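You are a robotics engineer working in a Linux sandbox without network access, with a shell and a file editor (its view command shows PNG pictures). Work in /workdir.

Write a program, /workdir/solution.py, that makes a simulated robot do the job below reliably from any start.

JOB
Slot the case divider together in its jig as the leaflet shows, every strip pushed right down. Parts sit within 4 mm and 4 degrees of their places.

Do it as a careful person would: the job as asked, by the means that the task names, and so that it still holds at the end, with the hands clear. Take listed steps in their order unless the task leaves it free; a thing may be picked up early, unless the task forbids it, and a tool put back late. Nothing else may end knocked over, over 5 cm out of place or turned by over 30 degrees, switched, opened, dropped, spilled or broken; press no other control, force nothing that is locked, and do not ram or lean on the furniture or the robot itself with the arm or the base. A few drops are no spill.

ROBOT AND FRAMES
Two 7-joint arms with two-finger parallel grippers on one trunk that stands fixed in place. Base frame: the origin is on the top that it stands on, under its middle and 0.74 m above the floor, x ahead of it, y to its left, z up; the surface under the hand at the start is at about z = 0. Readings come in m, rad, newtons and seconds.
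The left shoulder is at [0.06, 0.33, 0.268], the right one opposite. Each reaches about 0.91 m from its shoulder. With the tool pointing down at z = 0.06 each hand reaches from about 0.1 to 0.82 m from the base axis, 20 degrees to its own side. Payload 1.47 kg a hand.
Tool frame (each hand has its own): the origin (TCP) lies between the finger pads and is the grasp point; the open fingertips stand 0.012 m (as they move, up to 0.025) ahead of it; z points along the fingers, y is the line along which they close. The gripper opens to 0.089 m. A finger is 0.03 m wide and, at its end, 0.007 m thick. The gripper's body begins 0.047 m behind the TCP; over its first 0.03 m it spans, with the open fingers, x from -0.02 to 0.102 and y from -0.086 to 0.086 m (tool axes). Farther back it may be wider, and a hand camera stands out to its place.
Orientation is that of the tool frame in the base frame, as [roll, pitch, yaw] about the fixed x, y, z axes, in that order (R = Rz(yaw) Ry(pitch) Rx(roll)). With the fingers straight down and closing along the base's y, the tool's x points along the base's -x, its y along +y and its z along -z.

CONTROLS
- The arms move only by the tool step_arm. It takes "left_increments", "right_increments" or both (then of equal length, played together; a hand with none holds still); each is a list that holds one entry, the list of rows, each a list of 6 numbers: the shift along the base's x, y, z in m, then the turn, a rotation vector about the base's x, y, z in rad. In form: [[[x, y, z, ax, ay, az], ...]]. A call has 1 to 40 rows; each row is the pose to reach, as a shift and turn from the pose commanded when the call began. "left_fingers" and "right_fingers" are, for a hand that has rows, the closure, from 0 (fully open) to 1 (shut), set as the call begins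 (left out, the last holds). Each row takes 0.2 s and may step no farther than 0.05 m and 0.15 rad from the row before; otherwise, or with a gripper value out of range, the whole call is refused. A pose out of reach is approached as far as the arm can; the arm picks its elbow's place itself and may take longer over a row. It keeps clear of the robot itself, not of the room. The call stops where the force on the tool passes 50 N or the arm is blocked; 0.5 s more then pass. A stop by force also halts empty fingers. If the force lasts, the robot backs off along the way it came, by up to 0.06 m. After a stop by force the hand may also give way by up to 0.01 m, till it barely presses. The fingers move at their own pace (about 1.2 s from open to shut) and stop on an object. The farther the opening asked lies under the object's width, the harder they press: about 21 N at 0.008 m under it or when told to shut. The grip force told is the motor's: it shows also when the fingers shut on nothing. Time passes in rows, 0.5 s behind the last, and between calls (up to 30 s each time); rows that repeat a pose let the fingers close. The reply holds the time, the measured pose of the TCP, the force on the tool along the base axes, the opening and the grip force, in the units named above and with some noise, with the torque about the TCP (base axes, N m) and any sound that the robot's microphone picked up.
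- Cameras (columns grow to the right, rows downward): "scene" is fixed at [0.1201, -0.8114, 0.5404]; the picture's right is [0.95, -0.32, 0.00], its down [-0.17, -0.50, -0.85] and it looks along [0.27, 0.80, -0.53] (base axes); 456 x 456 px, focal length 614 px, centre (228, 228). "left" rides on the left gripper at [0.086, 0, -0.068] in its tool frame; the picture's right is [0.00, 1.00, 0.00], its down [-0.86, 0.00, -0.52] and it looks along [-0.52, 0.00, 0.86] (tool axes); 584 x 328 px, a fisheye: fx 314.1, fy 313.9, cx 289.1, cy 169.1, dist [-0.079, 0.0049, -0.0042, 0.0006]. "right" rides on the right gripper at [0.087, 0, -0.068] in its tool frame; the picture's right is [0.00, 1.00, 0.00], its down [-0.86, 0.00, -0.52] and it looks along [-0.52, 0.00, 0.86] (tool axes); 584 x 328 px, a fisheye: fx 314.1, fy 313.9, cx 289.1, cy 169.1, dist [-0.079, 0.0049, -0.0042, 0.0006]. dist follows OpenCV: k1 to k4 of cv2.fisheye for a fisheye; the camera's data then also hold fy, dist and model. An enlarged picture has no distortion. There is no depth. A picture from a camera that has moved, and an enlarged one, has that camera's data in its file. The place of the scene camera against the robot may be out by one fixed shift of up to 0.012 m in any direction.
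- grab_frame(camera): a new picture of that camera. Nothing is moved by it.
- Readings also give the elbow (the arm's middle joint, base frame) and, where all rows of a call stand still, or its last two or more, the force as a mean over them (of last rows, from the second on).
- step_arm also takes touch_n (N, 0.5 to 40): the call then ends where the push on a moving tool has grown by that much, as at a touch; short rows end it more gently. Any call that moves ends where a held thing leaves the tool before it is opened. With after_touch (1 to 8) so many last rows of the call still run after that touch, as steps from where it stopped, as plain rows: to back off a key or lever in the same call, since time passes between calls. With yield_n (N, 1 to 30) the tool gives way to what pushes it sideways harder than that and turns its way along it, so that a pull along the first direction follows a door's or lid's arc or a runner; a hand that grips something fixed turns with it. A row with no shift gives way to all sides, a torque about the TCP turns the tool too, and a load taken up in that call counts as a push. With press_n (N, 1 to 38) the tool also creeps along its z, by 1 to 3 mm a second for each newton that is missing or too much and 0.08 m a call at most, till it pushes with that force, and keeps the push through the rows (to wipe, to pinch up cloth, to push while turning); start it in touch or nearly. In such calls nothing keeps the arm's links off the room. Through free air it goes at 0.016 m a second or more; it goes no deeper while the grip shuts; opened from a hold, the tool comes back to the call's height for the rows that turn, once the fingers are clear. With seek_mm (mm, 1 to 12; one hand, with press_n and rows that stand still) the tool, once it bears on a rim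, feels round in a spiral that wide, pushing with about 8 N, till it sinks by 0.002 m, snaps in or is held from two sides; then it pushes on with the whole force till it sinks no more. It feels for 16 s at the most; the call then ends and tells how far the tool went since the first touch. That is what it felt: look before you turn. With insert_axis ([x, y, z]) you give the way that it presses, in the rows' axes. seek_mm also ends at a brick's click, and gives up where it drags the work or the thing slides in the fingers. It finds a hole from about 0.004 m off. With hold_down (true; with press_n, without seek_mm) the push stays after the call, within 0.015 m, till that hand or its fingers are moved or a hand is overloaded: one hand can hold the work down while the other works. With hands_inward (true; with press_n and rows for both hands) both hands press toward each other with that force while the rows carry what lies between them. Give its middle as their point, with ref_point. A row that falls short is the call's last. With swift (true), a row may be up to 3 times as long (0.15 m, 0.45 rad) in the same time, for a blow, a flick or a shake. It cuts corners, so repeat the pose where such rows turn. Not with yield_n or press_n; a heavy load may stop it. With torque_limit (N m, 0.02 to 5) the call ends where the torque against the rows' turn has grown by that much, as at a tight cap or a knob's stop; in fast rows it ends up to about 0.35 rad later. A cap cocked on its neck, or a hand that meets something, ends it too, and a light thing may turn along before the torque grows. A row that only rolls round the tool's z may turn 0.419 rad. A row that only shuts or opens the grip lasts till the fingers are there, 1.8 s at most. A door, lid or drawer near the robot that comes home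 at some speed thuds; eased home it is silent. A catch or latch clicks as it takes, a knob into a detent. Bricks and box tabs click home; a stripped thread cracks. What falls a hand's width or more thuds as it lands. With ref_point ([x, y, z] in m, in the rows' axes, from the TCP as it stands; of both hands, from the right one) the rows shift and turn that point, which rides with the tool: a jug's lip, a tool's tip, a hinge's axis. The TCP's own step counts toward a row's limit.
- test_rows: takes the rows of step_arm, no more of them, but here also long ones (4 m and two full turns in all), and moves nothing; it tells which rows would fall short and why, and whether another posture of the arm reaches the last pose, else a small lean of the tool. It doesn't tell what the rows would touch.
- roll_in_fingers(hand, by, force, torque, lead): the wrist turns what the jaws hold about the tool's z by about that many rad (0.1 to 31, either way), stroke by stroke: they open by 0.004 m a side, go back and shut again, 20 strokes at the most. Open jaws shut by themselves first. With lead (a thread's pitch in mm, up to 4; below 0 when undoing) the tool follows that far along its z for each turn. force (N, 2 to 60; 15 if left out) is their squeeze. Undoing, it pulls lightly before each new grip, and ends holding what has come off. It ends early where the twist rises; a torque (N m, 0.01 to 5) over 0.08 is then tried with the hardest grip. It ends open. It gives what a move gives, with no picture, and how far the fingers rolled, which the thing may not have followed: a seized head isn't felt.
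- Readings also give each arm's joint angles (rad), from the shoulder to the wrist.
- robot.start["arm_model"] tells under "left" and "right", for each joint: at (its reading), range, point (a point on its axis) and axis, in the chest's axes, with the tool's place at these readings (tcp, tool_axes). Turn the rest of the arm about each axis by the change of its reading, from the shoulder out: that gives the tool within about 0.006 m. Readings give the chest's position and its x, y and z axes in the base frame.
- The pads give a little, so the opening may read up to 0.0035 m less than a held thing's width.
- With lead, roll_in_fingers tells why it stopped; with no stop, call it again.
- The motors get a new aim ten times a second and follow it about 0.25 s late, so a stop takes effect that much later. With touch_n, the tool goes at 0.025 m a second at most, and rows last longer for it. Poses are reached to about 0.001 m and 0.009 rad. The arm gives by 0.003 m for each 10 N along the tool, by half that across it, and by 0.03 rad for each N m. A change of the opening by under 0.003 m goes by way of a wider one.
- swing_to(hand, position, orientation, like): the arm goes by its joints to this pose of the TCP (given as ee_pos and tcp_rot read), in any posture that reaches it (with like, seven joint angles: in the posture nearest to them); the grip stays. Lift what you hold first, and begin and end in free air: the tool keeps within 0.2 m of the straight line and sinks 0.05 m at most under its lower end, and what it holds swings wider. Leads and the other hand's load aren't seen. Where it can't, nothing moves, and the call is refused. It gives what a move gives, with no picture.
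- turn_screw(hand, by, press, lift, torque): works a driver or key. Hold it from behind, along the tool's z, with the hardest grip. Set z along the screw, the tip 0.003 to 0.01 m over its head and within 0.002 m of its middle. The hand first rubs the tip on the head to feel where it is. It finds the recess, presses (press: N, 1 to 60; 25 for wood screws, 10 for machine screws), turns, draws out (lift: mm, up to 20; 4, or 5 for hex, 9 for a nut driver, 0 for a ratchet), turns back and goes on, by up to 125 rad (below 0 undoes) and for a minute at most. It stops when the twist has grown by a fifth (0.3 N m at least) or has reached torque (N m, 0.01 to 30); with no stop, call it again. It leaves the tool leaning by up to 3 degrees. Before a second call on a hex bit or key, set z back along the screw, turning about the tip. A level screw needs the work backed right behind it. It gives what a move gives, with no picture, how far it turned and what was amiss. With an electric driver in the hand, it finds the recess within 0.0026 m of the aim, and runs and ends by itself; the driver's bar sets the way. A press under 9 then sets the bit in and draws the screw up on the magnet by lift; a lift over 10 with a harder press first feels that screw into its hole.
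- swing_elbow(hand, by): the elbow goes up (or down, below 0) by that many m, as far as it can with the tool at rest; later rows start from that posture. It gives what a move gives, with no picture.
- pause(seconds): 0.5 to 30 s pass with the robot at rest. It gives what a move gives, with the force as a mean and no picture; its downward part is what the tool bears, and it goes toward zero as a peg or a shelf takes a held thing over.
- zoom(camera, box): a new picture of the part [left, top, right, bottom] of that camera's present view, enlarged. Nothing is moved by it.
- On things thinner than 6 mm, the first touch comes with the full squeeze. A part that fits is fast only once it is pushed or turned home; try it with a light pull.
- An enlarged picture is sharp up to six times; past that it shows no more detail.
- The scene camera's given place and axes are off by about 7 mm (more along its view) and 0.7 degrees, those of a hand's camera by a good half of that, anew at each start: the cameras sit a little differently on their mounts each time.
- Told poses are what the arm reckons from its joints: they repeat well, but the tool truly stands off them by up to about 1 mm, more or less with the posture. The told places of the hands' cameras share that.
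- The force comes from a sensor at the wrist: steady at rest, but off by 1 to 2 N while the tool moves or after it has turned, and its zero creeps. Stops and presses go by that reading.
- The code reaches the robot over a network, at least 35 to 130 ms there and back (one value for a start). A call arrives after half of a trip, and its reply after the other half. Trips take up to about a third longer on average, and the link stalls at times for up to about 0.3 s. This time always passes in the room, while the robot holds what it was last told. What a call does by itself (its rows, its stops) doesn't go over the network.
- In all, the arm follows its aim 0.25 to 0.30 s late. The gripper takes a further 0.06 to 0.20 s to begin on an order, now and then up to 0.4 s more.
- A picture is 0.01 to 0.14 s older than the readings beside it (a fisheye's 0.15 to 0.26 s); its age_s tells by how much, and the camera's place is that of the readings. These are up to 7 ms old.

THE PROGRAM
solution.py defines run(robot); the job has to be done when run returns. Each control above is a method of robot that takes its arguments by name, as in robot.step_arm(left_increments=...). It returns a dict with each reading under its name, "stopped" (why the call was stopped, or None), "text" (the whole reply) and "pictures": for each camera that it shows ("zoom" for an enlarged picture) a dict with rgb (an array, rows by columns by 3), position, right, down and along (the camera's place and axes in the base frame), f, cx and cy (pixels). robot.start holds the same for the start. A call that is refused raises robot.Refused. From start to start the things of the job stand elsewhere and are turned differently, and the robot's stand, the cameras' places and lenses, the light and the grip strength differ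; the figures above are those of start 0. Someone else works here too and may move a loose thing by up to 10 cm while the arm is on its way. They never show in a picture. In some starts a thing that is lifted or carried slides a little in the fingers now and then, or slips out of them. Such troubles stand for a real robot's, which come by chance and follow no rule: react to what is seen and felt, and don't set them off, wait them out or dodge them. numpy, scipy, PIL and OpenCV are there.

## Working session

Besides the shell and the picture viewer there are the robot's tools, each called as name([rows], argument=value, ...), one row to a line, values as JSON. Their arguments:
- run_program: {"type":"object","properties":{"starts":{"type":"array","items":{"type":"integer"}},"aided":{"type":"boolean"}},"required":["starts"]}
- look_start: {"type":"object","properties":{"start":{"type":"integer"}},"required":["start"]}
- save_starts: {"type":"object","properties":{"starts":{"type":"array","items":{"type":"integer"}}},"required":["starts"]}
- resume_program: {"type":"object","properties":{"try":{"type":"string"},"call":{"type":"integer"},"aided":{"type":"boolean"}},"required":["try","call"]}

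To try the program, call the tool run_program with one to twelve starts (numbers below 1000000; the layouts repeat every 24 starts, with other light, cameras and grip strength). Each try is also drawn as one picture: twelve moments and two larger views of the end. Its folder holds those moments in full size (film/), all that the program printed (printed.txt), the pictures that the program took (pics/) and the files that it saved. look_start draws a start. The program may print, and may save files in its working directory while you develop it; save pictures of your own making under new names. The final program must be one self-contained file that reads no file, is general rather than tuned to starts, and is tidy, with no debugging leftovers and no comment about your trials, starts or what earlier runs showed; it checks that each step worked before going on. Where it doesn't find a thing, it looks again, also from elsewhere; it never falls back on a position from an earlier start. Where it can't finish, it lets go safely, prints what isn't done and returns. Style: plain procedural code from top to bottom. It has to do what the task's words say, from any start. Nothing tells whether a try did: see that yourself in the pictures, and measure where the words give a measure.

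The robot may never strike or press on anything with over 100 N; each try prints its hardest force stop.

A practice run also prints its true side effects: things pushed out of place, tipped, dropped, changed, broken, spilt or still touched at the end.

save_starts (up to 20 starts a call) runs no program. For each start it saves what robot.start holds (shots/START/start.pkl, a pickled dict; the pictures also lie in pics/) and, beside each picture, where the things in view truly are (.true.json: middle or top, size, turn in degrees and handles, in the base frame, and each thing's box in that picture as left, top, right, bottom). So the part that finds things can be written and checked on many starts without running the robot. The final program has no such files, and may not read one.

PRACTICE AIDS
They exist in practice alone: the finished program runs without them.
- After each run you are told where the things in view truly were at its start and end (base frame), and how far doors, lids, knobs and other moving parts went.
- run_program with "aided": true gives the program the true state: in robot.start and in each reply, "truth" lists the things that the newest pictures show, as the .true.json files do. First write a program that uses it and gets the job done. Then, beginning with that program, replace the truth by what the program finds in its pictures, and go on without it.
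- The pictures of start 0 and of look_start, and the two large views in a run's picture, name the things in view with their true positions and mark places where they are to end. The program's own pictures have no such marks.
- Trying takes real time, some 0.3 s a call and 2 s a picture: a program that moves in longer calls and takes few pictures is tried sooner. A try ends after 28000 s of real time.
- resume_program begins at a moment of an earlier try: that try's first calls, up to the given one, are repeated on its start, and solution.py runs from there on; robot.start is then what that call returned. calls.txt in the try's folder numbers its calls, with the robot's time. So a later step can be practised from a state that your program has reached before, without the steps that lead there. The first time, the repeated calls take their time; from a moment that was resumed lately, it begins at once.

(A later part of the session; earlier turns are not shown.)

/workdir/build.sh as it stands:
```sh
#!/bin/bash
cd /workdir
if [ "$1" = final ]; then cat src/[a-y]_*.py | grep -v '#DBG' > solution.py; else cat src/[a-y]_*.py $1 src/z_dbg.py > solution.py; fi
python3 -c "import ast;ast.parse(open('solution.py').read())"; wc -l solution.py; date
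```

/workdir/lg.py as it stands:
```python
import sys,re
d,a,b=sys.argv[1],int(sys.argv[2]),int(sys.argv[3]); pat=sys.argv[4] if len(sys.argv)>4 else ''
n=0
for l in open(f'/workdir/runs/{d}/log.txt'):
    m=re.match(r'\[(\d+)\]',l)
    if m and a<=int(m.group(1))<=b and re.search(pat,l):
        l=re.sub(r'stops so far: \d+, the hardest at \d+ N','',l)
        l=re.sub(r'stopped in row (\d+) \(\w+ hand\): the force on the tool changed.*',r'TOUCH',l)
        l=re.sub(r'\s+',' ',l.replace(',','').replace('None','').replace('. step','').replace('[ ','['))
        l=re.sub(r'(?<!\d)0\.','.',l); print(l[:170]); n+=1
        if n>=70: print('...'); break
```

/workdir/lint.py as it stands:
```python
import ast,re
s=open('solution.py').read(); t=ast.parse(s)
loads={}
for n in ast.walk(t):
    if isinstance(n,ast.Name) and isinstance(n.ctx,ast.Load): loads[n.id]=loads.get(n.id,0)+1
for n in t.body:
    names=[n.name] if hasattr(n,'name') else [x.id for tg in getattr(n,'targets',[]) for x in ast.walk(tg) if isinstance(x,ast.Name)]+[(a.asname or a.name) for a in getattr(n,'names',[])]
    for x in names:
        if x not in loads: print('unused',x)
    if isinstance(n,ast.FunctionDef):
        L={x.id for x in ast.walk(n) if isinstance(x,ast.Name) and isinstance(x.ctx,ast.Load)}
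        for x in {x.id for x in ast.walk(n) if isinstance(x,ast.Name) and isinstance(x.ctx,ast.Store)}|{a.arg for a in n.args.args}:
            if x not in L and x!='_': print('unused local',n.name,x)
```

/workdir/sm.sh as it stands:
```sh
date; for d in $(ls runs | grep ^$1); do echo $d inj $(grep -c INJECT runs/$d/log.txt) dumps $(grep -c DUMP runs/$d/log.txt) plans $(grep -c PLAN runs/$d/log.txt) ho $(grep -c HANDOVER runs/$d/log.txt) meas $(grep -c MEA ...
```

View /workdir/pics/v.png

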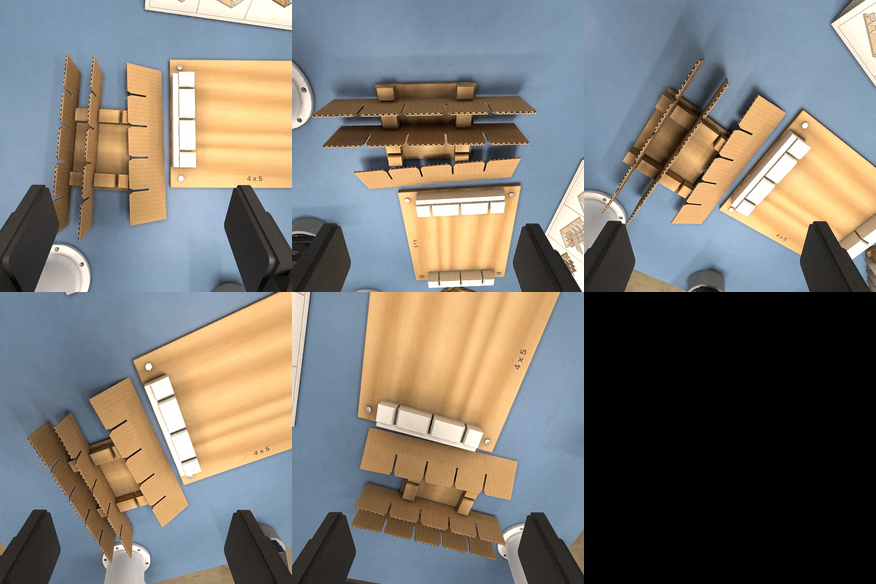

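```bash
cd /workdir && ./build.sh final && python3 lint.py; awk 'length>120' solution.py; grep -n "DBG\|truth\|print(" solution.py; cp solution.py old/final_v1.py
```

```text
1303 solution.py
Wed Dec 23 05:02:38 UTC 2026
unused run
1297:        print("Done: all strips are slotted in and pressed down.")
1299:        print(f"Not done, with {len(cell['placed'])} of {len(STEPS)} strips put in: {trouble}")
```

run_program(starts=[48,49,50,51,52,53,54,55,56,57,58,59])

```text
start 48: the program ran to its end; ended at 593 s after 294 calls; force stops 0; side effects: none; picture: runs/036_start48/film.png
truly, at the start (base frame, m): long divider strip middle [0.422, 0.282, 0.052], turned 8.0 degrees; long divider strip middle [0.428, 0.238, 0.052], turned 8.0 degrees; long divider strip middle [0.434, 0.193, 0.052], turned 8.0 degrees; short divider strip middle [0.355, -0.266, 0.052], turned 2.0 degrees; short divider strip middle [0.357, -0.311, 0.052], turned 2.0 degrees; short divider strip middle [0.358, -0.356, 0.052], turned 2.0 degrees; short divider strip middle [0.36, -0.401, 0.052], turned 2.0 degrees; long strip stand middle [0.428, 0.238, 0.018], turned -82.0 degrees; short strip stand middle [0.357, -0.333, 0.018], turned -88.0 degrees; leaflet middle [0.66, -0.066, 0.133], turned -93.0 degrees
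truly, at the end (base frame, m): long divider strip middle [0.3, -0.05, 0.052], turned -90.0 degrees; long divider strip middle [0.36, -0.05, 0.052], turned -90.0 degrees; long divider strip middle [0.42, -0.05, 0.052], turned 90.0 degrees; short divider strip middle [0.36, 0.04, 0.052], turned 0.0 degrees; short divider strip middle [0.36, -0.02, 0.052], turned 0.0 degrees; short divider strip middle [0.36, -0.08, 0.052], turned 0.0 degrees; short divider strip middle [0.36, -0.14, 0.052], turned 0.0 degrees; short strip stand middle [0.357, -0.33, 0.018], turned -88.0 degrees; long strip stand middle [0.427, 0.24, 0.018], turned -82.0 degrees
Done: all strips are slotted in and pressed down.

start 49: the program ran to its end; ended at 508 s after 261 calls; force stops 0; side effects: none; picture: runs/036_start49/film.png
truly, at the start (base frame, m): long divider strip middle [0.433, 0.306, 0.052], turned -8.0 degrees; long divider strip middle [0.426, 0.262, 0.052], turned -8.0 degrees; long divider strip middle [0.42, 0.217, 0.052], turned -8.0 degrees; short divider strip middle [0.444, -0.315, 0.052], turned 0.0 degrees; short divider strip middle [0.444, -0.36, 0.052], turned 0.0 degrees; short divider strip middle [0.443, -0.405, 0.052], turned 0.0 degrees; short divider strip middle [0.443, -0.45, 0.052], turned 0.0 degrees; long strip stand middle [0.426, 0.262, 0.018], turned -98.0 degrees; short strip stand middle [0.443, -0.383, 0.018], turned -90.0 degrees; leaflet middle [0.701, -0.03, 0.133], turned -86.0 degrees
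truly, at the end (base frame, m): long divider strip middle [0.299, -0.05, 0.052], turned -90.0 degrees; long divider strip middle [0.36, -0.049, 0.052], turned -90.0 degrees; long divider strip middle [0.42, -0.049, 0.052], turned -90.0 degrees; short divider strip middle [0.36, 0.04, 0.052], turned 0.0 degrees; short divider strip middle [0.36, -0.02, 0.052], turned 0.0 degrees; short divider strip middle [0.36, -0.08, 0.052], turned 0.0 degrees; short divider strip middle [0.359, -0.14, 0.052], turned 0.0 degrees; short strip stand middle [0.443, -0.382, 0.018], turned -91.0 degrees; long strip stand middle [0.426, 0.263, 0.018], turned -98.0 degrees
Done: all strips are slotted in and pressed down.

start 50: the program ran to its end; ended at 467 s after 239 calls; force stops 0; side effects: none; picture: runs/036_start50/film.png
truly, at the start (base frame, m): long divider strip middle [0.331, 0.294, 0.052], turned 0.0 degrees; long divider strip middle [0.33, 0.249, 0.052], turned 0.0 degrees; long divider strip middle [0.33, 0.204, 0.052], turned 0.0 degrees; short divider strip middle [0.422, -0.31, 0.052], turned -4.0 degrees; short divider strip middle [0.419, -0.355, 0.052], turned -4.0 degrees; short divider strip middle [0.417, -0.4, 0.052], turned -4.0 degrees; short divider strip middle [0.414, -0.445, 0.052], turned -4.0 degrees; short strip stand middle [0.418, -0.377, 0.018], turned -94.0 degrees; leaflet middle [0.636, 0.003, 0.133], turned -86.0 degrees; long strip stand middle [0.33, 0.249, 0.018], turned -90.0 degrees
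truly, at the end (base frame, m): long divider strip middle [0.25, -0.05, 0.052], turned -90.0 degrees; long divider strip middle [0.31, -0.049, 0.052], turned -90.0 degrees; long divider strip middle [0.37, -0.049, 0.052], turned -90.0 degrees; short divider strip middle [0.31, 0.04, 0.052], turned 0.0 degrees; short divider strip middle [0.31, -0.02, 0.052], turned 0.0 degrees; short divider strip middle [0.309, -0.08, 0.052], turned 0.0 degrees; short divider strip middle [0.31, -0.14, 0.052], turned 0.0 degrees; short strip stand middle [0.418, -0.376, 0.018], turned -93.0 degrees; long strip stand middle [0.33, 0.25, 0.018], turned -90.0 degrees
Done: all strips are slotted in and pressed down.

start 51: the program ran to its end; ended at 435 s after 229 calls; force stops 0; side effects: none; picture: runs/036_start51/film.png
truly, at the start (base frame, m): long divider strip middle [0.293, 0.304, 0.052], turned 9.0 degrees; long divider strip middle [0.3, 0.259, 0.052], turned 9.0 degrees; long divider strip middle [0.307, 0.215, 0.052], turned 9.0 degrees; short divider strip middle [0.367, -0.318, 0.052], turned -2.0 degrees; short divider strip middle [0.365, -0.363, 0.052], turned -2.0 degrees; short divider strip middle [0.364, -0.408, 0.052], turned -2.0 degrees; short divider strip middle [0.362, -0.453, 0.052], turned -2.0 degrees; short strip stand middle [0.364, -0.385, 0.018], turned -92.0 degrees; long strip stand middle [0.3, 0.259, 0.018], turned -81.0 degrees; leaflet middle [0.671, -0.141, 0.133], turned -94.0 degrees
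truly, at the end (base frame, m): long divider strip middle [0.3, -0.049, 0.052], turned -90.0 degrees; long divider strip middle [0.36, -0.049, 0.052], turned -90.0 degrees; long divider strip middle [0.42, -0.049, 0.052], turned -90.0 degrees; short divider strip middle [0.36, 0.041, 0.052], turned 0.0 degrees; short divider strip middle [0.36, -0.02, 0.052], turned 0.0 degrees; short divider strip middle [0.36, -0.08, 0.052], turned 0.0 degrees; short divider strip middle [0.36, -0.139, 0.052], turned 0.0 degrees; short strip stand middle [0.364, -0.382, 0.018], turned -91.0 degrees; long strip stand middle [0.3, 0.261, 0.018], turned -81.0 degrees
Done: all strips are slotted in and pressed down.

start 52: the program ran to its end; ended at 754 s after 386 calls; force stops 0; side effects: none; picture: runs/036_start52/film.png
truly, at the start (base frame, m): long divider strip middle [0.409, 0.289, 0.052], turned 1.0 degrees; long divider strip middle [0.41, 0.244, 0.052], turned 1.0 degrees; long divider strip middle [0.411, 0.199, 0.052], turned 1.0 degrees; short divider strip middle [0.401, -0.274, 0.052], turned 11.0 degrees; short divider strip middle [0.409, -0.318, 0.052], turned 11.0 degrees; short divider strip middle [0.418, -0.362, 0.052], turned 11.0 degrees; short divider strip middle [0.427, -0.406, 0.052], turned 11.0 degrees; short strip stand middle [0.414, -0.34, 0.018], turned -79.0 degrees; long strip stand middle [0.41, 0.244, 0.018], turned -89.0 degrees; leaflet middle [0.679, -0.04, 0.133], turned -88.0 degrees
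truly, at the end (base frame, m): long divider strip middle [0.3, -0.05, 0.052], turned -90.0 degrees; long divider strip middle [0.36, -0.05, 0.052], turned -90.0 degrees; long divider strip middle [0.42, -0.05, 0.052], turned 90.0 degrees; short divider strip middle [0.36, 0.04, 0.052], turned 0.0 degrees; short divider strip middle [0.36, -0.02, 0.052], turned 0.0 degrees; short divider strip middle [0.36, -0.08, 0.052], turned 0.0 degrees; short divider strip middle [0.361, -0.14, 0.052], turned 0.0 degrees; short strip stand middle [0.413, -0.339, 0.018], turned -79.0 degrees; long strip stand middle [0.41, 0.248, 0.018], turned -89.0 degrees
Done: all strips are slotted in and pressed down.

start 53: the program ran to its end; ended at 568 s after 284 calls; force stops 0; side effects: none; picture: runs/036_start53/film.png
truly, at the start (base frame, m): long divider strip middle [0.309, 0.304, 0.052], turned -3.0 degrees; long divider strip middle [0.307, 0.259, 0.052], turned -3.0 degrees; long divider strip middle [0.304, 0.214, 0.052], turned -3.0 degrees; short divider strip middle [0.409, -0.336, 0.052], turned -35.0 degrees; short divider strip middle [0.384, -0.373, 0.052], turned -35.0 degrees; short divider strip middle [0.358, -0.41, 0.052], turned -35.0 degrees; short divider strip middle [0.332, -0.447, 0.052], turned -35.0 degrees; long strip stand middle [0.307, 0.259, 0.018], turned -93.0 degrees; short strip stand middle [0.371, -0.392, 0.018], turned -125.0 degrees; leaflet middle [0.67, -0.055, 0.133], turned -98.0 degrees
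truly, at the end (base frame, m): long divider strip middle [0.3, -0.049, 0.052], turned -90.0 degrees; long divider strip middle [0.36, -0.049, 0.052], turned -90.0 degrees; long divider strip middle [0.42, -0.049, 0.052], turned -90.0 degrees; short divider strip middle [0.36, 0.04, 0.052], turned 0.0 degrees; short divider strip middle [0.36, -0.02, 0.052], turned 0.0 degrees; short divider strip middle [0.361, -0.08, 0.052], turned 0.0 degrees; short divider strip middle [0.361, -0.14, 0.052], turned 0.0 degrees; short strip stand middle [0.371, -0.392, 0.018], turned -125.0 degrees; long strip stand middle [0.307, 0.261, 0.018], turned -93.0 degrees
Done: all strips are slotted in and pressed down.

start 54: the program ran to its end; ended at 449 s after 232 calls; force stops 0; side effects: none; picture: runs/036_start54/film.png
truly, at the start (base frame, m): long divider strip middle [0.422, 0.294, 0.052], turned -19.0 degrees; long divider strip middle [0.407, 0.252, 0.052], turned -19.0 degrees; long divider strip middle [0.392, 0.209, 0.052], turned -19.0 degrees; short divider strip middle [0.281, -0.321, 0.052], turned 11.0 degrees; short divider strip middle [0.29, -0.365, 0.052], turned 11.0 degrees; short divider strip middle [0.298, -0.41, 0.052], turned 11.0 degrees; short divider strip middle [0.307, -0.454, 0.052], turned 11.0 degrees; long strip stand middle [0.407, 0.252, 0.018], turned -109.0 degrees; short strip stand middle [0.294, -0.387, 0.018], turned -79.0 degrees; leaflet middle [0.646, -0.14, 0.133], turned -98.0 degrees
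truly, at the end (base frame, m): long divider strip middle [0.3, -0.049, 0.052], turned -90.0 degrees; long divider strip middle [0.36, -0.049, 0.052], turned -90.0 degrees; long divider strip middle [0.42, -0.049, 0.052], turned -90.0 degrees; short divider strip middle [0.36, 0.04, 0.052], turned 0.0 degrees; short divider strip middle [0.36, -0.02, 0.052], turned 0.0 degrees; short divider strip middle [0.36, -0.079, 0.052], turned 0.0 degrees; short divider strip middle [0.361, -0.14, 0.052], turned 0.0 degrees; short strip stand middle [0.293, -0.383, 0.018], turned -79.0 degrees; long strip stand middle [0.408, 0.254, 0.018], turned -110.0 degrees
Done: all strips are slotted in and pressed down.

start 55: the program ran to its end; ended at 438 s after 238 calls; force stops 0; side effects: none; picture: runs/036_start55/film.png
truly, at the start (base frame, m): long divider strip middle [0.334, 0.307, 0.052], turned 16.0 degrees; long divider strip middle [0.347, 0.264, 0.052], turned 16.0 degrees; long divider strip middle [0.359, 0.221, 0.052], turned 16.0 degrees; short divider strip middle [0.343, -0.324, 0.052], turned -27.0 degrees; short divider strip middle [0.322, -0.364, 0.052], turned -27.0 degrees; short divider strip middle [0.302, -0.404, 0.052], turned -27.0 degrees; short divider strip middle [0.281, -0.444, 0.052], turned -27.0 degrees; short strip stand middle [0.312, -0.384, 0.018], turned -117.0 degrees; leaflet middle [0.584, -0.105, 0.133], turned -95.0 degrees; long strip stand middle [0.347, 0.264, 0.018], turned -74.0 degrees
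truly, at the end (base frame, m): long divider strip middle [0.2, -0.049, 0.052], turned -90.0 degrees; long divider strip middle [0.26, -0.049, 0.052], turned -90.0 degrees; long divider strip middle [0.32, -0.049, 0.052], turned -90.0 degrees; short divider strip middle [0.26, 0.04, 0.052], turned 0.0 degrees; short divider strip middle [0.26, -0.02, 0.052], turned 0.0 degrees; short divider strip middle [0.26, -0.08, 0.052], turned 0.0 degrees; short divider strip middle [0.26, -0.14, 0.052], turned 0.0 degrees; short strip stand middle [0.313, -0.383, 0.018], turned -117.0 degrees; long strip stand middle [0.346, 0.266, 0.018], turned -74.0 degrees
Done: all strips are slotted in and pressed down.

start 56: the program ran to its end; ended at 498 s after 262 calls; force stops 0; side effects: none; picture: runs/036_start56/film.png
truly, at the start (base frame, m): long divider strip middle [0.485, 0.297, 0.052], turned -8.0 degrees; long divider strip middle [0.478, 0.253, 0.052], turned -8.0 degrees; long divider strip middle [0.472, 0.208, 0.052], turned -8.0 degrees; short divider strip middle [0.365, -0.303, 0.052], turned -18.0 degrees; short divider strip middle [0.351, -0.346, 0.052], turned -18.0 degrees; short divider strip middle [0.337, -0.388, 0.052], turned -18.0 degrees; short divider strip middle [0.322, -0.431, 0.052], turned -18.0 degrees; short strip stand middle [0.344, -0.367, 0.018], turned -108.0 degrees; long strip stand middle [0.478, 0.253, 0.018], turned -98.0 degrees; leaflet middle [0.634, -0.078, 0.133], turned -84.0 degrees
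truly, at the end (base frame, m): long divider strip middle [0.3, -0.05, 0.052], turned -90.0 degrees; long divider strip middle [0.36, -0.05, 0.052], turned -90.0 degrees; long divider strip middle [0.42, -0.049, 0.052], turned -90.0 degrees; short divider strip middle [0.361, 0.04, 0.052], turned 0.0 degrees; short divider strip middle [0.36, -0.02, 0.052], turned 0.0 degrees; short divider strip middle [0.36, -0.08, 0.052], turned 0.0 degrees; short divider strip middle [0.36, -0.14, 0.052], turned 0.0 degrees; short strip stand middle [0.344, -0.367, 0.018], turned -108.0 degrees; long strip stand middle [0.479, 0.253, 0.018], turned -98.0 degrees
Done: all strips are slotted in and pressed down.

start 57: the program ran to its end; ended at 474 s after 241 calls; force stops 0; side effects: none; picture: runs/036_start57/film.png
truly, at the start (base frame, m): long divider strip middle [0.346, 0.285, 0.052], turned -25.0 degrees; long divider strip middle [0.327, 0.244, 0.052], turned -25.0 degrees; long divider strip middle [0.308, 0.203, 0.052], turned -25.0 degrees; short divider strip middle [0.384, -0.276, 0.052], turned -6.0 degrees; short divider strip middle [0.379, -0.321, 0.052], turned -6.0 degrees; short divider strip middle [0.375, -0.366, 0.052], turned -6.0 degrees; short divider strip middle [0.37, -0.411, 0.052], turned -6.0 degrees; leaflet middle [0.634, -0.048, 0.133], turned -92.0 degrees; short strip stand middle [0.377, -0.343, 0.018], turned -96.0 degrees; long strip stand middle [0.327, 0.244, 0.018], turned -115.0 degrees
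truly, at the end (base frame, m): long divider strip middle [0.3, -0.05, 0.052], turned -90.0 degrees; long divider strip middle [0.36, -0.05, 0.052], turned -90.0 degrees; long divider strip middle [0.42, -0.05, 0.052], turned -90.0 degrees; short divider strip middle [0.36, 0.04, 0.052], turned 0.0 degrees; short divider strip middle [0.36, -0.02, 0.052], turned 0.0 degrees; short divider strip middle [0.36, -0.08, 0.052], turned 0.0 degrees; short divider strip middle [0.361, -0.14, 0.052], turned 0.0 degrees; short strip stand middle [0.377, -0.342, 0.018], turned -96.0 degrees; long strip stand middle [0.328, 0.246, 0.018], turned -114.0 degrees
Done: all strips are slotted in and pressed down.

start 58: the program ran to its end; ended at 435 s after 231 calls; force stops 0; side effects: none; picture: runs/036_start58/film.png
truly, at the start (base frame, m): long divider strip middle [0.376, 0.314, 0.052], turned 18.0 degrees; long divider strip middle [0.39, 0.271, 0.052], turned 18.0 degrees; long divider strip middle [0.404, 0.228, 0.052], turned 18.0 degrees; short divider strip middle [0.355, -0.328, 0.052], turned 6.0 degrees; short divider strip middle [0.36, -0.373, 0.052], turned 6.0 degrees; short divider strip middle [0.364, -0.418, 0.052], turned 6.0 degrees; short divider strip middle [0.369, -0.462, 0.052], turned 6.0 degrees; leaflet middle [0.621, -0.168, 0.133], turned -85.0 degrees; short strip stand middle [0.362, -0.395, 0.018], turned -84.0 degrees; long strip stand middle [0.39, 0.271, 0.018], turned -72.0 degrees
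truly, at the end (base frame, m): long divider strip middle [0.3, -0.049, 0.052], turned -90.0 degrees; long divider strip middle [0.36, -0.049, 0.052], turned -90.0 degrees; long divider strip middle [0.42, -0.049, 0.052], turned -90.0 degrees; short divider strip middle [0.36, 0.04, 0.052], turned 0.0 degrees; short divider strip middle [0.36, -0.02, 0.052], turned 0.0 degrees; short divider strip middle [0.361, -0.08, 0.052], turned 0.0 degrees; short divider strip middle [0.36, -0.14, 0.052], turned 0.0 degrees; short strip stand middle [0.362, -0.395, 0.018], turned -84.0 degrees; long strip stand middle [0.39, 0.272, 0.018], turned -72.0 degrees; leaflet middle [0.621, -0.168, 0.133], turned -85.0 degrees
Done: all strips are slotted in and pressed down.

start 59: the program ran to its end; ended at 433 s after 231 calls; force stops 0; side effects: none; picture: runs/036_start59/film.png
truly, at the start (base frame, m): long divider strip middle [0.314, 0.264, 0.052], turned -4.0 degrees; long divider strip middle [0.311, 0.219, 0.052], turned -4.0 degrees; long divider strip middle [0.309, 0.174, 0.052], turned -4.0 degrees; short divider strip middle [0.294, -0.317, 0.052], turned 6.0 degrees; short divider strip middle [0.299, -0.361, 0.052], turned 6.0 degrees; short divider strip middle [0.303, -0.406, 0.052], turned 6.0 degrees; short divider strip middle [0.308, -0.451, 0.052], turned 6.0 degrees; long strip stand middle [0.311, 0.219, 0.018], turned -94.0 degrees; short strip stand middle [0.301, -0.384, 0.018], turned -84.0 degrees; leaflet middle [0.657, -0.179, 0.133], turned -81.0 degrees
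truly, at the end (base frame, m): long divider strip middle [0.3, -0.049, 0.052], turned -90.0 degrees; long divider strip middle [0.36, -0.049, 0.052], turned -90.0 degrees; long divider strip middle [0.42, -0.049, 0.052], turned -90.0 degrees; short divider strip middle [0.36, 0.04, 0.052], turned 0.0 degrees; short divider strip middle [0.36, -0.02, 0.052], turned 0.0 degrees; short divider strip middle [0.36, -0.08, 0.052], turned 0.0 degrees; short divider strip middle [0.361, -0.14, 0.052], turned 0.0 degrees; short strip stand middle [0.301, -0.381, 0.018], turned -83.0 degrees; long strip stand middle [0.311, 0.22, 0.018], turned -94.0 degrees
Done: all strips are slotted in and pressed down.
```

```bash
cd /workdir; ls runs/036_start48; sed -n 1,12p runs/036_start48/calls.txt; for s in 48 49 50 51 52 53 54 55 56 57 58 59; do echo $s $(grep -c test_rows runs/036_start$s/calls.txt) $(grep -c zoom runs/036_start$s/calls.txt) $(grep -c swing_to runs/036_start$s/calls.txt); done
```

```text
calls.txt
film
film.png
pics
printed.txt
solution.py
1 2.4 s step_arm
2 6.3 s swing_to
3 9.9 s swing_to
4 13.1 s step_arm
5 13.2 s zoom
6 15.5 s step_arm
7 15.6 s zoom
8 19.7 s step_arm
9 19.8 s zoom
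10 23.9 s step_arm
11 24.0 s zoom
12 24.9 s step_arm
48 1 39 27
49 1 38 24
50 0 34 15
51 0 33 15
52 2 50 35
53 2 43 33
54 0 33 15
55 0 33 15
56 1 38 24
57 0 34 15
58 0 33 15
59 0 33 15
```

View /workdir/runs/036_start52/film.png

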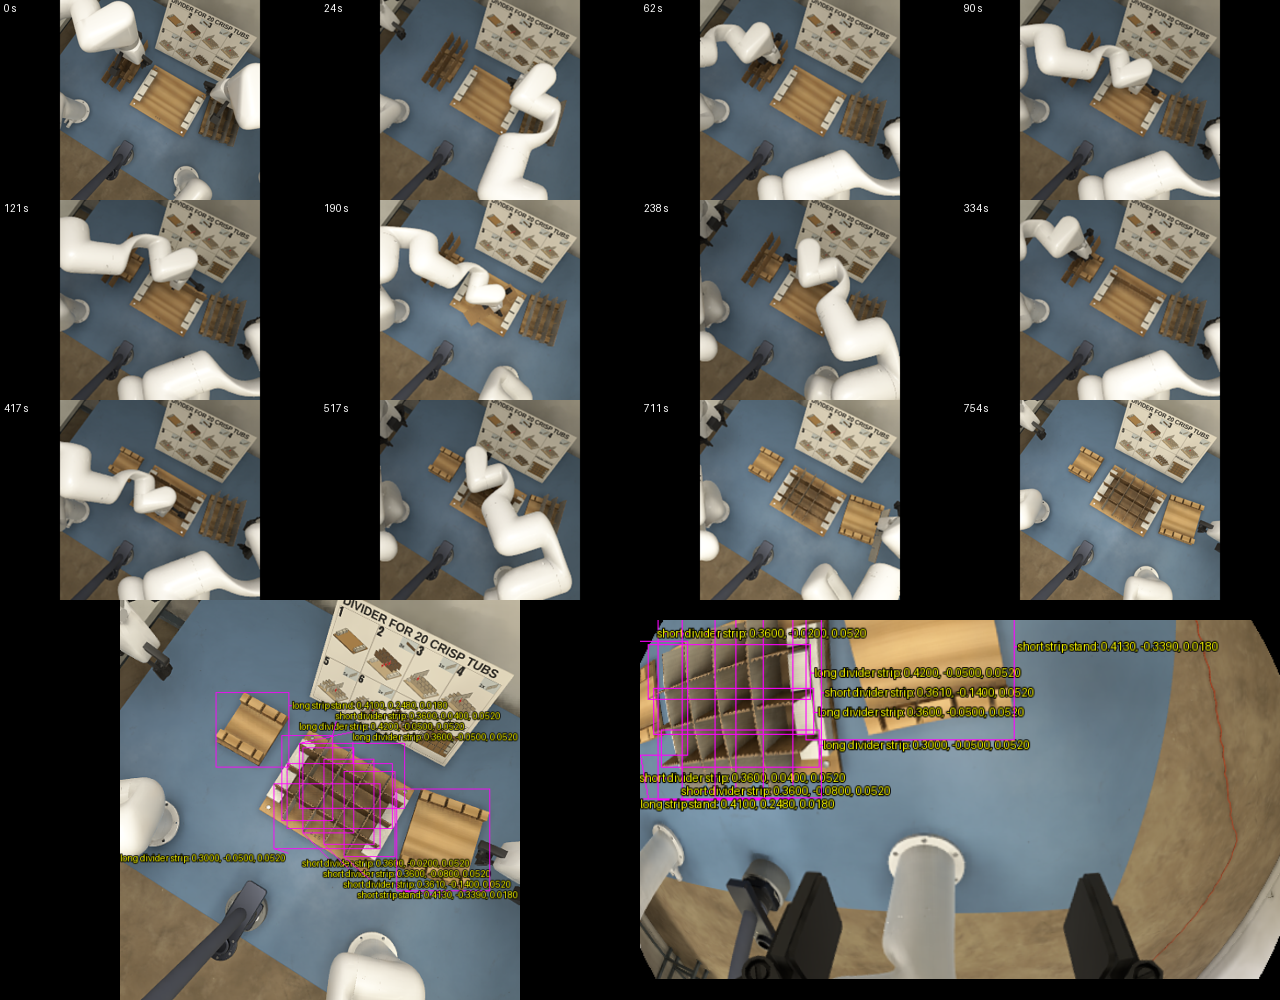

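```bash
cd /workdir && ./build.sh
```

```text
1370 solution.py
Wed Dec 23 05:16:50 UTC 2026
```

run_program(starts=[48,52,57,60,61,62,63,64,65,66,67,68], aided=true)

```text
start 48: the program ran to its end; ended at 466 s after 240 calls; force stops 0; side effects: none; picture: runs/037_start48/film.png
truly, at the start (base frame, m): long divider strip middle [0.422, 0.282, 0.052], turned 8.0 degrees; long divider strip middle [0.428, 0.238, 0.052], turned 8.0 degrees; long divider strip middle [0.434, 0.193, 0.052], turned 8.0 degrees; short divider strip middle [0.355, -0.266, 0.052], turned 2.0 degrees; short divider strip middle [0.357, -0.311, 0.052], turned 2.0 degrees; short divider strip middle [0.358, -0.356, 0.052], turned 2.0 degrees; short divider strip middle [0.36, -0.401, 0.052], turned 2.0 degrees; long strip stand middle [0.428, 0.238, 0.018], turned -82.0 degrees; short strip stand middle [0.357, -0.333, 0.018], turned -88.0 degrees; leaflet middle [0.66, -0.066, 0.133], turned -93.0 degrees
truly, at the end (base frame, m): long divider strip middle [0.299, -0.049, 0.052], turned -90.0 degrees; long divider strip middle [0.359, -0.049, 0.052], turned -90.0 degrees; long divider strip middle [0.419, -0.05, 0.052], turned -90.0 degrees; short divider strip middle [0.36, 0.04, 0.052], turned 0.0 degrees; short divider strip middle [0.36, -0.02, 0.052], turned 0.0 degrees; short divider strip middle [0.36, -0.08, 0.052], turned 0.0 degrees; short divider strip middle [0.359, -0.14, 0.052], turned 0.0 degrees; short strip stand middle [0.357, -0.33, 0.018], turned -87.0 degrees; long strip stand middle [0.427, 0.239, 0.018], turned -82.0 degrees
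Done: all strips are slotted in and pressed down.

start 52: the program ran to its end; ended at 521 s after 284 calls; force stops 0; side effects: none; picture: runs/037_start52/film.png
truly, at the start (base frame, m): long divider strip middle [0.409, 0.289, 0.052], turned 1.0 degrees; long divider strip middle [0.41, 0.244, 0.052], turned 1.0 degrees; long divider strip middle [0.411, 0.199, 0.052], turned 1.0 degrees; short divider strip middle [0.401, -0.274, 0.052], turned 11.0 degrees; short divider strip middle [0.409, -0.318, 0.052], turned 11.0 degrees; short divider strip middle [0.418, -0.362, 0.052], turned 11.0 degrees; short divider strip middle [0.427, -0.406, 0.052], turned 11.0 degrees; short strip stand middle [0.414, -0.34, 0.018], turned -79.0 degrees; long strip stand middle [0.41, 0.244, 0.018], turned -89.0 degrees; leaflet middle [0.679, -0.04, 0.133], turned -88.0 degrees
truly, at the end (base frame, m): long divider strip middle [0.3, -0.05, 0.052], turned -90.0 degrees; long divider strip middle [0.36, -0.05, 0.052], turned -90.0 degrees; long divider strip middle [0.42, -0.049, 0.052], turned -90.0 degrees; short divider strip middle [0.36, 0.04, 0.052], turned 0.0 degrees; short divider strip middle [0.36, -0.02, 0.052], turned 0.0 degrees; short divider strip middle [0.36, -0.08, 0.052], turned 0.0 degrees; short divider strip middle [0.361, -0.14, 0.052], turned 0.0 degrees; short strip stand middle [0.413, -0.338, 0.018], turned -78.0 degrees; long strip stand middle [0.41, 0.247, 0.018], turned -89.0 degrees
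Done: all strips are slotted in and pressed down.

start 57: the program ran to its end; ended at 590 s after 288 calls; force stops 0; side effects: none; picture: runs/037_start57/film.png
truly, at the start (base frame, m): long divider strip middle [0.346, 0.285, 0.052], turned -25.0 degrees; long divider strip middle [0.327, 0.244, 0.052], turned -25.0 degrees; long divider strip middle [0.308, 0.203, 0.052], turned -25.0 degrees; short divider strip middle [0.384, -0.276, 0.052], turned -6.0 degrees; short divider strip middle [0.379, -0.321, 0.052], turned -6.0 degrees; short divider strip middle [0.375, -0.366, 0.052], turned -6.0 degrees; short divider strip middle [0.37, -0.411, 0.052], turned -6.0 degrees; leaflet middle [0.634, -0.048, 0.133], turned -92.0 degrees; short strip stand middle [0.377, -0.343, 0.018], turned -96.0 degrees; long strip stand middle [0.327, 0.244, 0.018], turned -115.0 degrees
truly, at the end (base frame, m): long divider strip middle [0.3, -0.049, 0.052], turned -90.0 degrees; long divider strip middle [0.36, -0.049, 0.052], turned -90.0 degrees; long divider strip middle [0.42, -0.05, 0.052], turned -90.0 degrees; short divider strip middle [0.36, 0.04, 0.052], turned 0.0 degrees; short divider strip middle [0.36, -0.02, 0.052], turned 0.0 degrees; short divider strip middle [0.36, -0.08, 0.052], turned 0.0 degrees; short divider strip middle [0.361, -0.14, 0.052], turned 0.0 degrees; short strip stand middle [0.377, -0.343, 0.018], turned -96.0 degrees; long strip stand middle [0.327, 0.244, 0.018], turned -115.0 degrees
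Done: all strips are slotted in and pressed down.

start 60: the program ran to its end; ended at 762 s after 353 calls; force stops 0; side effects: none; picture: runs/037_start60/film.png
truly, at the start (base frame, m): long divider strip middle [0.47, 0.295, 0.052], turned -1.0 degrees; long divider strip middle [0.47, 0.25, 0.052], turned -1.0 degrees; long divider strip middle [0.47, 0.205, 0.052], turned -1.0 degrees; short divider strip middle [0.476, -0.319, 0.052], turned -21.0 degrees; short divider strip middle [0.46, -0.361, 0.052], turned -21.0 degrees; short divider strip middle [0.444, -0.403, 0.052], turned -21.0 degrees; short divider strip middle [0.427, -0.445, 0.052], turned -21.0 degrees; short strip stand middle [0.452, -0.382, 0.018], turned -111.0 degrees; leaflet middle [0.707, -0.036, 0.133], turned -92.0 degrees; long strip stand middle [0.47, 0.25, 0.018], turned -91.0 degrees
truly, at the end (base frame, m): long divider strip middle [0.3, -0.05, 0.052], turned -90.0 degrees; long divider strip middle [0.36, -0.05, 0.052], turned -90.0 degrees; long divider strip middle [0.42, -0.049, 0.052], turned -90.0 degrees; short divider strip middle [0.36, 0.04, 0.052], turned 0.0 degrees; short divider strip middle [0.36, -0.02, 0.052], turned 0.0 degrees; short divider strip middle [0.36, -0.08, 0.052], turned 0.0 degrees; short divider strip middle [0.361, -0.14, 0.052], turned -180.0 degrees; short strip stand middle [0.453, -0.379, 0.018], turned -111.0 degrees; long strip stand middle [0.47, 0.252, 0.018], turned -91.0 degrees
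Done: all strips are slotted in and pressed down.

start 61: the program ran to its end; ended at 538 s after 282 calls; force stops 0; side effects: none; picture: runs/037_start61/film.png
truly, at the start (base frame, m): long divider strip middle [0.311, 0.248, 0.052], turned -3.0 degrees; long divider strip middle [0.309, 0.203, 0.052], turned -3.0 degrees; long divider strip middle [0.306, 0.158, 0.052], turned -3.0 degrees; short divider strip middle [0.422, -0.282, 0.052], turned 15.0 degrees; short divider strip middle [0.433, -0.326, 0.052], turned 15.0 degrees; short divider strip middle [0.445, -0.369, 0.052], turned 15.0 degrees; short divider strip middle [0.456, -0.413, 0.052], turned 15.0 degrees; long strip stand middle [0.309, 0.203, 0.018], turned -93.0 degrees; short strip stand middle [0.439, -0.347, 0.018], turned -75.0 degrees; leaflet middle [0.701, -0.06, 0.133], turned -89.0 degrees
truly, at the end (base frame, m): long divider strip middle [0.3, -0.049, 0.052], turned -90.0 degrees; long divider strip middle [0.36, -0.049, 0.052], turned -90.0 degrees; long divider strip middle [0.42, -0.049, 0.052], turned -90.0 degrees; short divider strip middle [0.36, 0.04, 0.052], turned 0.0 degrees; short divider strip middle [0.36, -0.02, 0.052], turned 0.0 degrees; short divider strip middle [0.36, -0.08, 0.052], turned 0.0 degrees; short divider strip middle [0.36, -0.139, 0.052], turned 0.0 degrees; short strip stand middle [0.439, -0.346, 0.018], turned -75.0 degrees; long strip stand middle [0.308, 0.204, 0.018], turned -94.0 degrees
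Done: all strips are slotted in and pressed down.

start 62: the program ran to its end; ended at 427 s after 233 calls; force stops 0; side effects: none; picture: runs/037_start62/film.png
truly, at the start (base frame, m): long divider strip middle [0.366, 0.265, 0.052], turned 15.0 degrees; long divider strip middle [0.378, 0.221, 0.052], turned 15.0 degrees; long divider strip middle [0.389, 0.178, 0.052], turned 15.0 degrees; short divider strip middle [0.342, -0.28, 0.052], turned -7.0 degrees; short divider strip middle [0.336, -0.325, 0.052], turned -7.0 degrees; short divider strip middle [0.331, -0.369, 0.052], turned -7.0 degrees; short divider strip middle [0.326, -0.414, 0.052], turned -7.0 degrees; short strip stand middle [0.334, -0.347, 0.018], turned -97.0 degrees; long strip stand middle [0.378, 0.221, 0.018], turned -75.0 degrees; leaflet middle [0.63, -0.154, 0.133], turned -88.0 degrees
truly, at the end (base frame, m): long divider strip middle [0.25, -0.049, 0.052], turned -90.0 degrees; long divider strip middle [0.31, -0.049, 0.052], turned -90.0 degrees; long divider strip middle [0.37, -0.049, 0.052], turned -90.0 degrees; short divider strip middle [0.31, 0.04, 0.052], turned 0.0 degrees; short divider strip middle [0.31, -0.02, 0.052], turned 0.0 degrees; short divider strip middle [0.311, -0.079, 0.052], turned 0.0 degrees; short divider strip middle [0.311, -0.14, 0.052], turned 0.0 degrees; short strip stand middle [0.334, -0.345, 0.018], turned -96.0 degrees; long strip stand middle [0.377, 0.224, 0.018], turned -74.0 degrees
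Done: all strips are slotted in and pressed down.

start 63: the program ran to its end; ended at 546 s after 272 calls; force stops 0; side effects: none; picture: runs/037_start63/film.png
truly, at the start (base frame, m): long divider strip middle [0.284, 0.31, 0.052], turned 11.0 degrees; long divider strip middle [0.292, 0.266, 0.052], turned 11.0 degrees; long divider strip middle [0.301, 0.222, 0.052], turned 11.0 degrees; short divider strip middle [0.38, -0.273, 0.052], turned 6.0 degrees; short divider strip middle [0.384, -0.318, 0.052], turned 6.0 degrees; short divider strip middle [0.389, -0.363, 0.052], turned 6.0 degrees; short divider strip middle [0.393, -0.407, 0.052], turned 6.0 degrees; short strip stand middle [0.386, -0.34, 0.018], turned -84.0 degrees; long strip stand middle [0.292, 0.266, 0.018], turned -79.0 degrees; leaflet middle [0.686, -0.035, 0.133], turned -82.0 degrees
truly, at the end (base frame, m): long divider strip middle [0.3, -0.05, 0.052], turned -90.0 degrees; long divider strip middle [0.361, -0.05, 0.052], turned -90.0 degrees; long divider strip middle [0.42, -0.05, 0.052], turned -90.0 degrees; short divider strip middle [0.36, 0.04, 0.052], turned 0.0 degrees; short divider strip middle [0.36, -0.02, 0.052], turned 0.0 degrees; short divider strip middle [0.361, -0.08, 0.052], turned 0.0 degrees; short divider strip middle [0.361, -0.14, 0.052], turned 0.0 degrees; short strip stand middle [0.386, -0.34, 0.018], turned -84.0 degrees; long strip stand middle [0.292, 0.269, 0.018], turned -79.0 degrees
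Done: all strips are slotted in and pressed down.

start 64: the program ran to its end; ended at 447 s after 235 calls; force stops 0; side effects: none; picture: runs/037_start64/film.png
truly, at the start (base frame, m): long divider strip middle [0.366, 0.271, 0.052], turned -19.0 degrees; long divider strip middle [0.351, 0.228, 0.052], turned -19.0 degrees; long divider strip middle [0.336, 0.186, 0.052], turned -19.0 degrees; short divider strip middle [0.36, -0.261, 0.052], turned 5.0 degrees; short divider strip middle [0.364, -0.306, 0.052], turned 5.0 degrees; short divider strip middle [0.368, -0.35, 0.052], turned 5.0 degrees; short divider strip middle [0.372, -0.395, 0.052], turned 5.0 degrees; short strip stand middle [0.366, -0.328, 0.018], turned -85.0 degrees; leaflet middle [0.607, -0.063, 0.133], turned -87.0 degrees; long strip stand middle [0.351, 0.228, 0.018], turned -109.0 degrees
truly, at the end (base frame, m): long divider strip middle [0.2, -0.05, 0.052], turned -90.0 degrees; long divider strip middle [0.26, -0.049, 0.052], turned -90.0 degrees; long divider strip middle [0.32, -0.049, 0.052], turned -90.0 degrees; short divider strip middle [0.26, 0.04, 0.052], turned 0.0 degrees; short divider strip middle [0.26, -0.02, 0.052], turned 0.0 degrees; short divider strip middle [0.26, -0.08, 0.052], turned 0.0 degrees; short divider strip middle [0.26, -0.14, 0.052], turned 0.0 degrees; short strip stand middle [0.366, -0.326, 0.018], turned -85.0 degrees; long strip stand middle [0.351, 0.229, 0.018], turned -109.0 degrees
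Done: all strips are slotted in and pressed down.

start 65: the program ran to its end; ended at 453 s after 240 calls; force stops 0; side effects: none; picture: runs/037_start65/film.png
truly, at the start (base frame, m): long divider strip middle [0.429, 0.293, 0.052], turned -25.0 degrees; long divider strip middle [0.41, 0.252, 0.052], turned -25.0 degrees; long divider strip middle [0.391, 0.211, 0.052], turned -25.0 degrees; short divider strip middle [0.437, -0.302, 0.052], turned 9.0 degrees; short divider strip middle [0.445, -0.346, 0.052], turned 9.0 degrees; short divider strip middle [0.452, -0.391, 0.052], turned 9.0 degrees; short divider strip middle [0.459, -0.435, 0.052], turned 9.0 degrees; long strip stand middle [0.41, 0.252, 0.018], turned -115.0 degrees; short strip stand middle [0.448, -0.368, 0.018], turned -81.0 degrees; leaflet middle [0.698, -0.068, 0.133], turned -90.0 degrees
truly, at the end (base frame, m): long divider strip middle [0.3, -0.05, 0.052], turned -90.0 degrees; long divider strip middle [0.36, -0.05, 0.052], turned -90.0 degrees; long divider strip middle [0.42, -0.05, 0.052], turned -90.0 degrees; short divider strip middle [0.36, 0.04, 0.052], turned 0.0 degrees; short divider strip middle [0.36, -0.02, 0.052], turned 0.0 degrees; short divider strip middle [0.36, -0.08, 0.052], turned 0.0 degrees; short divider strip middle [0.36, -0.14, 0.052], turned 0.0 degrees; short strip stand middle [0.448, -0.368, 0.018], turned -81.0 degrees; long strip stand middle [0.41, 0.252, 0.018], turned -115.0 degrees
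Done: all strips are slotted in and pressed down.

start 66: the program ran to its end; ended at 459 s after 235 calls; force stops 0; side effects: none; picture: runs/037_start66/film.png
truly, at the start (base frame, m): long divider strip middle [0.378, 0.298, 0.052], turned 10.0 degrees; long divider strip middle [0.386, 0.254, 0.052], turned 10.0 degrees; long divider strip middle [0.394, 0.21, 0.052], turned 10.0 degrees; short divider strip middle [0.33, -0.276, 0.052], turned 1.0 degrees; short divider strip middle [0.33, -0.321, 0.052], turned 1.0 degrees; short divider strip middle [0.331, -0.366, 0.052], turned 1.0 degrees; short divider strip middle [0.331, -0.411, 0.052], turned 1.0 degrees; leaflet middle [0.569, -0.064, 0.133], turned -91.0 degrees; short strip stand middle [0.331, -0.344, 0.018], turned -89.0 degrees; long strip stand middle [0.386, 0.254, 0.018], turned -80.0 degrees
truly, at the end (base frame, m): long divider strip middle [0.2, -0.049, 0.052], turned -90.0 degrees; long divider strip middle [0.26, -0.049, 0.052], turned -90.0 degrees; long divider strip middle [0.32, -0.049, 0.052], turned -90.0 degrees; short divider strip middle [0.26, 0.04, 0.052], turned 0.0 degrees; short divider strip middle [0.26, -0.02, 0.052], turned 0.0 degrees; short divider strip middle [0.26, -0.08, 0.052], turned 0.0 degrees; short divider strip middle [0.259, -0.14, 0.052], turned 0.0 degrees; short strip stand middle [0.33, -0.342, 0.018], turned -89.0 degrees; long strip stand middle [0.385, 0.256, 0.018], turned -80.0 degrees
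Done: all strips are slotted in and pressed down.

start 67: the program ran to its end; ended at 435 s after 231 calls; force stops 0; side effects: none; picture: runs/037_start67/film.png
truly, at the start (base frame, m): long divider strip middle [0.424, 0.246, 0.052], turned 3.0 degrees; long divider strip middle [0.426, 0.201, 0.052], turned 3.0 degrees; long divider strip middle [0.428, 0.157, 0.052], turned 3.0 degrees; short divider strip middle [0.311, -0.269, 0.052], turned -1.0 degrees; short divider strip middle [0.31, -0.314, 0.052], turned -1.0 degrees; short divider strip middle [0.309, -0.359, 0.052], turned -1.0 degrees; short divider strip middle [0.308, -0.404, 0.052], turned -1.0 degrees; short strip stand middle [0.309, -0.337, 0.018], turned -91.0 degrees; leaflet middle [0.678, -0.171, 0.133], turned -94.0 degrees; long strip stand middle [0.426, 0.201, 0.018], turned -87.0 degrees
truly, at the end (base frame, m): long divider strip middle [0.3, -0.05, 0.052], turned -90.0 degrees; long divider strip middle [0.36, -0.049, 0.052], turned -90.0 degrees; long divider strip middle [0.42, -0.049, 0.052], turned -90.0 degrees; short divider strip middle [0.36, 0.04, 0.052], turned 0.0 degrees; short divider strip middle [0.36, -0.02, 0.052], turned 0.0 degrees; short divider strip middle [0.36, -0.08, 0.052], turned 0.0 degrees; short divider strip middle [0.36, -0.14, 0.052], turned 1.0 degrees; short strip stand middle [0.309, -0.335, 0.018], turned -91.0 degrees; long strip stand middle [0.426, 0.204, 0.018], turned -87.0 degrees
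Done: all strips are slotted in and pressed down.

start 68: the program ran to its end; ended at 452 s after 232 calls; force stops 0; side effects: none; picture: runs/037_start68/film.png
truly, at the start (base frame, m): long divider strip middle [0.452, 0.299, 0.052], turned 0.0 degrees; long divider strip middle [0.452, 0.254, 0.052], turned 0.0 degrees; long divider strip middle [0.452, 0.209, 0.052], turned 0.0 degrees; short divider strip middle [0.306, -0.322, 0.052], turned -2.0 degrees; short divider strip middle [0.304, -0.367, 0.052], turned -2.0 degrees; short divider strip middle [0.302, -0.412, 0.052], turned -2.0 degrees; short divider strip middle [0.301, -0.457, 0.052], turned -2.0 degrees; short strip stand middle [0.303, -0.389, 0.018], turned -92.0 degrees; long strip stand middle [0.452, 0.254, 0.018], turned -90.0 degrees; leaflet middle [0.648, -0.167, 0.133], turned -80.0 degrees
truly, at the end (base frame, m): long divider strip middle [0.3, -0.049, 0.052], turned -90.0 degrees; long divider strip middle [0.36, -0.049, 0.052], turned -90.0 degrees; long divider strip middle [0.42, -0.05, 0.052], turned -90.0 degrees; short divider strip middle [0.36, 0.04, 0.052], turned 0.0 degrees; short divider strip middle [0.36, -0.02, 0.052], turned 0.0 degrees; short divider strip middle [0.36, -0.08, 0.052], turned 0.0 degrees; short divider strip middle [0.361, -0.14, 0.052], turned 0.0 degrees; short strip stand middle [0.303, -0.388, 0.018], turned -92.0 degrees; long strip stand middle [0.452, 0.255, 0.018], turned -90.0 degrees
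Done: all strips are slotted in and pressed down.
```

```bash
cd /workdir && bash sm.sh 037; for s in 52 57 60 61 63; do echo == $s; python3 lg.py 037_start$s 0 999 'DUMP|PLAN|LOOSE' | cut -c1-150; done
```

```text
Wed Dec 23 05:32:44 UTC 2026
037_start48 inj 0 dumps 0 plans 0 ho 0 meas 8
037_start52 inj 0 dumps 0 plans 0 ho 0 meas 10
037_start57 inj 0 dumps 2 plans 2 ho 0 meas 8
[43] l 80.1 [.3595 -.0519 .191] gap .0 heard: thud stopped in row 17 (left hand): the held thing left the tool; the commanded pose is now t
[43] r 80.1 [.3434 -.3408 .3378] gap .0887 heard: thud stopped in row 17 (left hand): the held thing left the tool; the commanded pose is 
[240] r 483.9 [.4041 -.414 .183] gap .0 stopped in row 7 (right hand): the held thing left the tool; the commanded pose is now the measured 
037_start60 inj 0 dumps 3 plans 3 ho 1 meas 8
[44] l 83.8 [.3609 -.0522 .1895] gap .0 heard: thud stopped in row 16 (left hand): the held thing left the tool; the commanded pose is now t
[44] r 83.8 [.3453 -.3309 .3362] gap .0888 heard: thud stopped in row 16 (left hand): the held thing left the tool; the commanded pose is 
[190] r 393.1 [.4908 -.3707 .1909] gap .0 stopped in row 7 (right hand): the held thing left the tool; the commanded pose is now the measur
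037_start61 inj 0 dumps 1 plans 1 ho 0 meas 7
[71] l 128.6 [.3101 .2042 .1821] gap .0 stopped in row 7 (left hand): the held thing left the tool; the commanded pose is now the measured 
037_start62 inj 0 dumps 0 plans 0 ho 0 meas 7
037_start63 inj 0 dumps 2 plans 1 ho 0 meas 7
[68] l 125.6 [.2948 .2689 .1788] gap .0 stopped in row 7 (left hand): the held thing left the tool; the commanded pose is now the measured o
[97] l 199.8 [.3595 -.0498 .14] gap .0 stopped in row 6 (left hand): the held thing left the tool; the commanded pose is now the measured 
037_start64 inj 0 dumps 0 plans 0 ho 0 meas 7
037_start65 inj 0 dumps 0 plans 0 ho 0 meas 7
037_start66 inj 0 dumps 0 plans 0 ho 0 meas 7
037_start67 inj 0 dumps 0 plans 0 ho 0 meas 7
037_start68 inj 0 dumps 0 plans 0 ho 0 meas 7
== 52
== 57
[44] DUMP long [.3588 -.0501 .162 ] 
[57] LOOSE long [.3588 -.0501 .04 ] 5 .5 [.3585 -.0496 .0509] [.65 -.76 . ] [. . 1.] 
[60] PLAN 2035 0 left cost .05 opening .018 local [-. -. -.012 -. -. . ] lean [-. . . -.87] 
[241] DUMP short [.3743 -.4107 .155 ] 
[254] LOOSE short [.3743 -.4107 .04 ] 5 .45 [.373 -.4101 .0509] [.99 -.11 . ] [. .01 1. ] 
[257] PLAN 1788 0 right cost -.26 opening .018 local [.03 . -.012 . . . ] lean [-.01 . . -.11] 
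== 60
[45] DUMP long [.3595 -.0493 .1622] 
[58] LOOSE long [.3595 -.0493 .04 ] 5 .51 [.3598 -.0503 .0514] [.72 -.7 . ] [.01 .01 1. ] 
[61] PLAN 2100 0 left cost .05 opening .018 local [-. . -.012 -. . -. ] lean [-.01 .01 . -.77] 
[191] DUMP short [.4628 -.3598 .163 ] 
[204] LOOSE short [.4628 -.3598 .04 ] 5 .47 [.464 -.3604 .0527] [.93 -.36 -. ] [-. -.01 1. ] 
[207] PLAN 1067 0 right cost -.21 opening .018 local [.03 . -.012 . . -. ] lean [.01 -. . -.37] 
[273] DUMP short [.3611 -.4416 .1623] 
[286] LOOSE short [.3611 -.4416 .04 ] 5 .71 [.3437 -.4905 .0032] [.95 -.33 . ] [-.32 -.95 -.02] 
[291] PLAN 8 2 right cost 3.03 opening .088 local [.06 -.018 -.04 1.592 -. . ] lean [-. -. -. -3.47] 
== 61
[72] DUMP long [.3103 .2041 .1541] 
[85] LOOSE long [.3103 .2041 .04 ] 5 .51 [.3071 .2038 .0504] [-1. .06 -.01] [-.01 . 1. ] 
[88] PLAN 1405 0 left cost -.18 opening .018 local [-. . -.012 . . . ] lean [-. -.01 -. -.06] 
== 63
[69] DUMP long [.2949 .2689 .1508] 
[82] LOOSE long [.2949 .2689 .04 ] 5 .48 [.292 .268 .0509] [-.98 -.19 -. ] [-. .02 1. ] 
[85] PLAN 1501 0 left cost -.24 opening .018 local [. . -.012 -. -. . ] lean [-.02 -. -. .19] 
[98] DUMP long [.3596 -.0502 .1132] 
[111] LOOSE long [.3596 -.0502 .04 ] 5 .43 [.3596 -.0503 .0501] [-. -1. .] [. . 1.] 
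```

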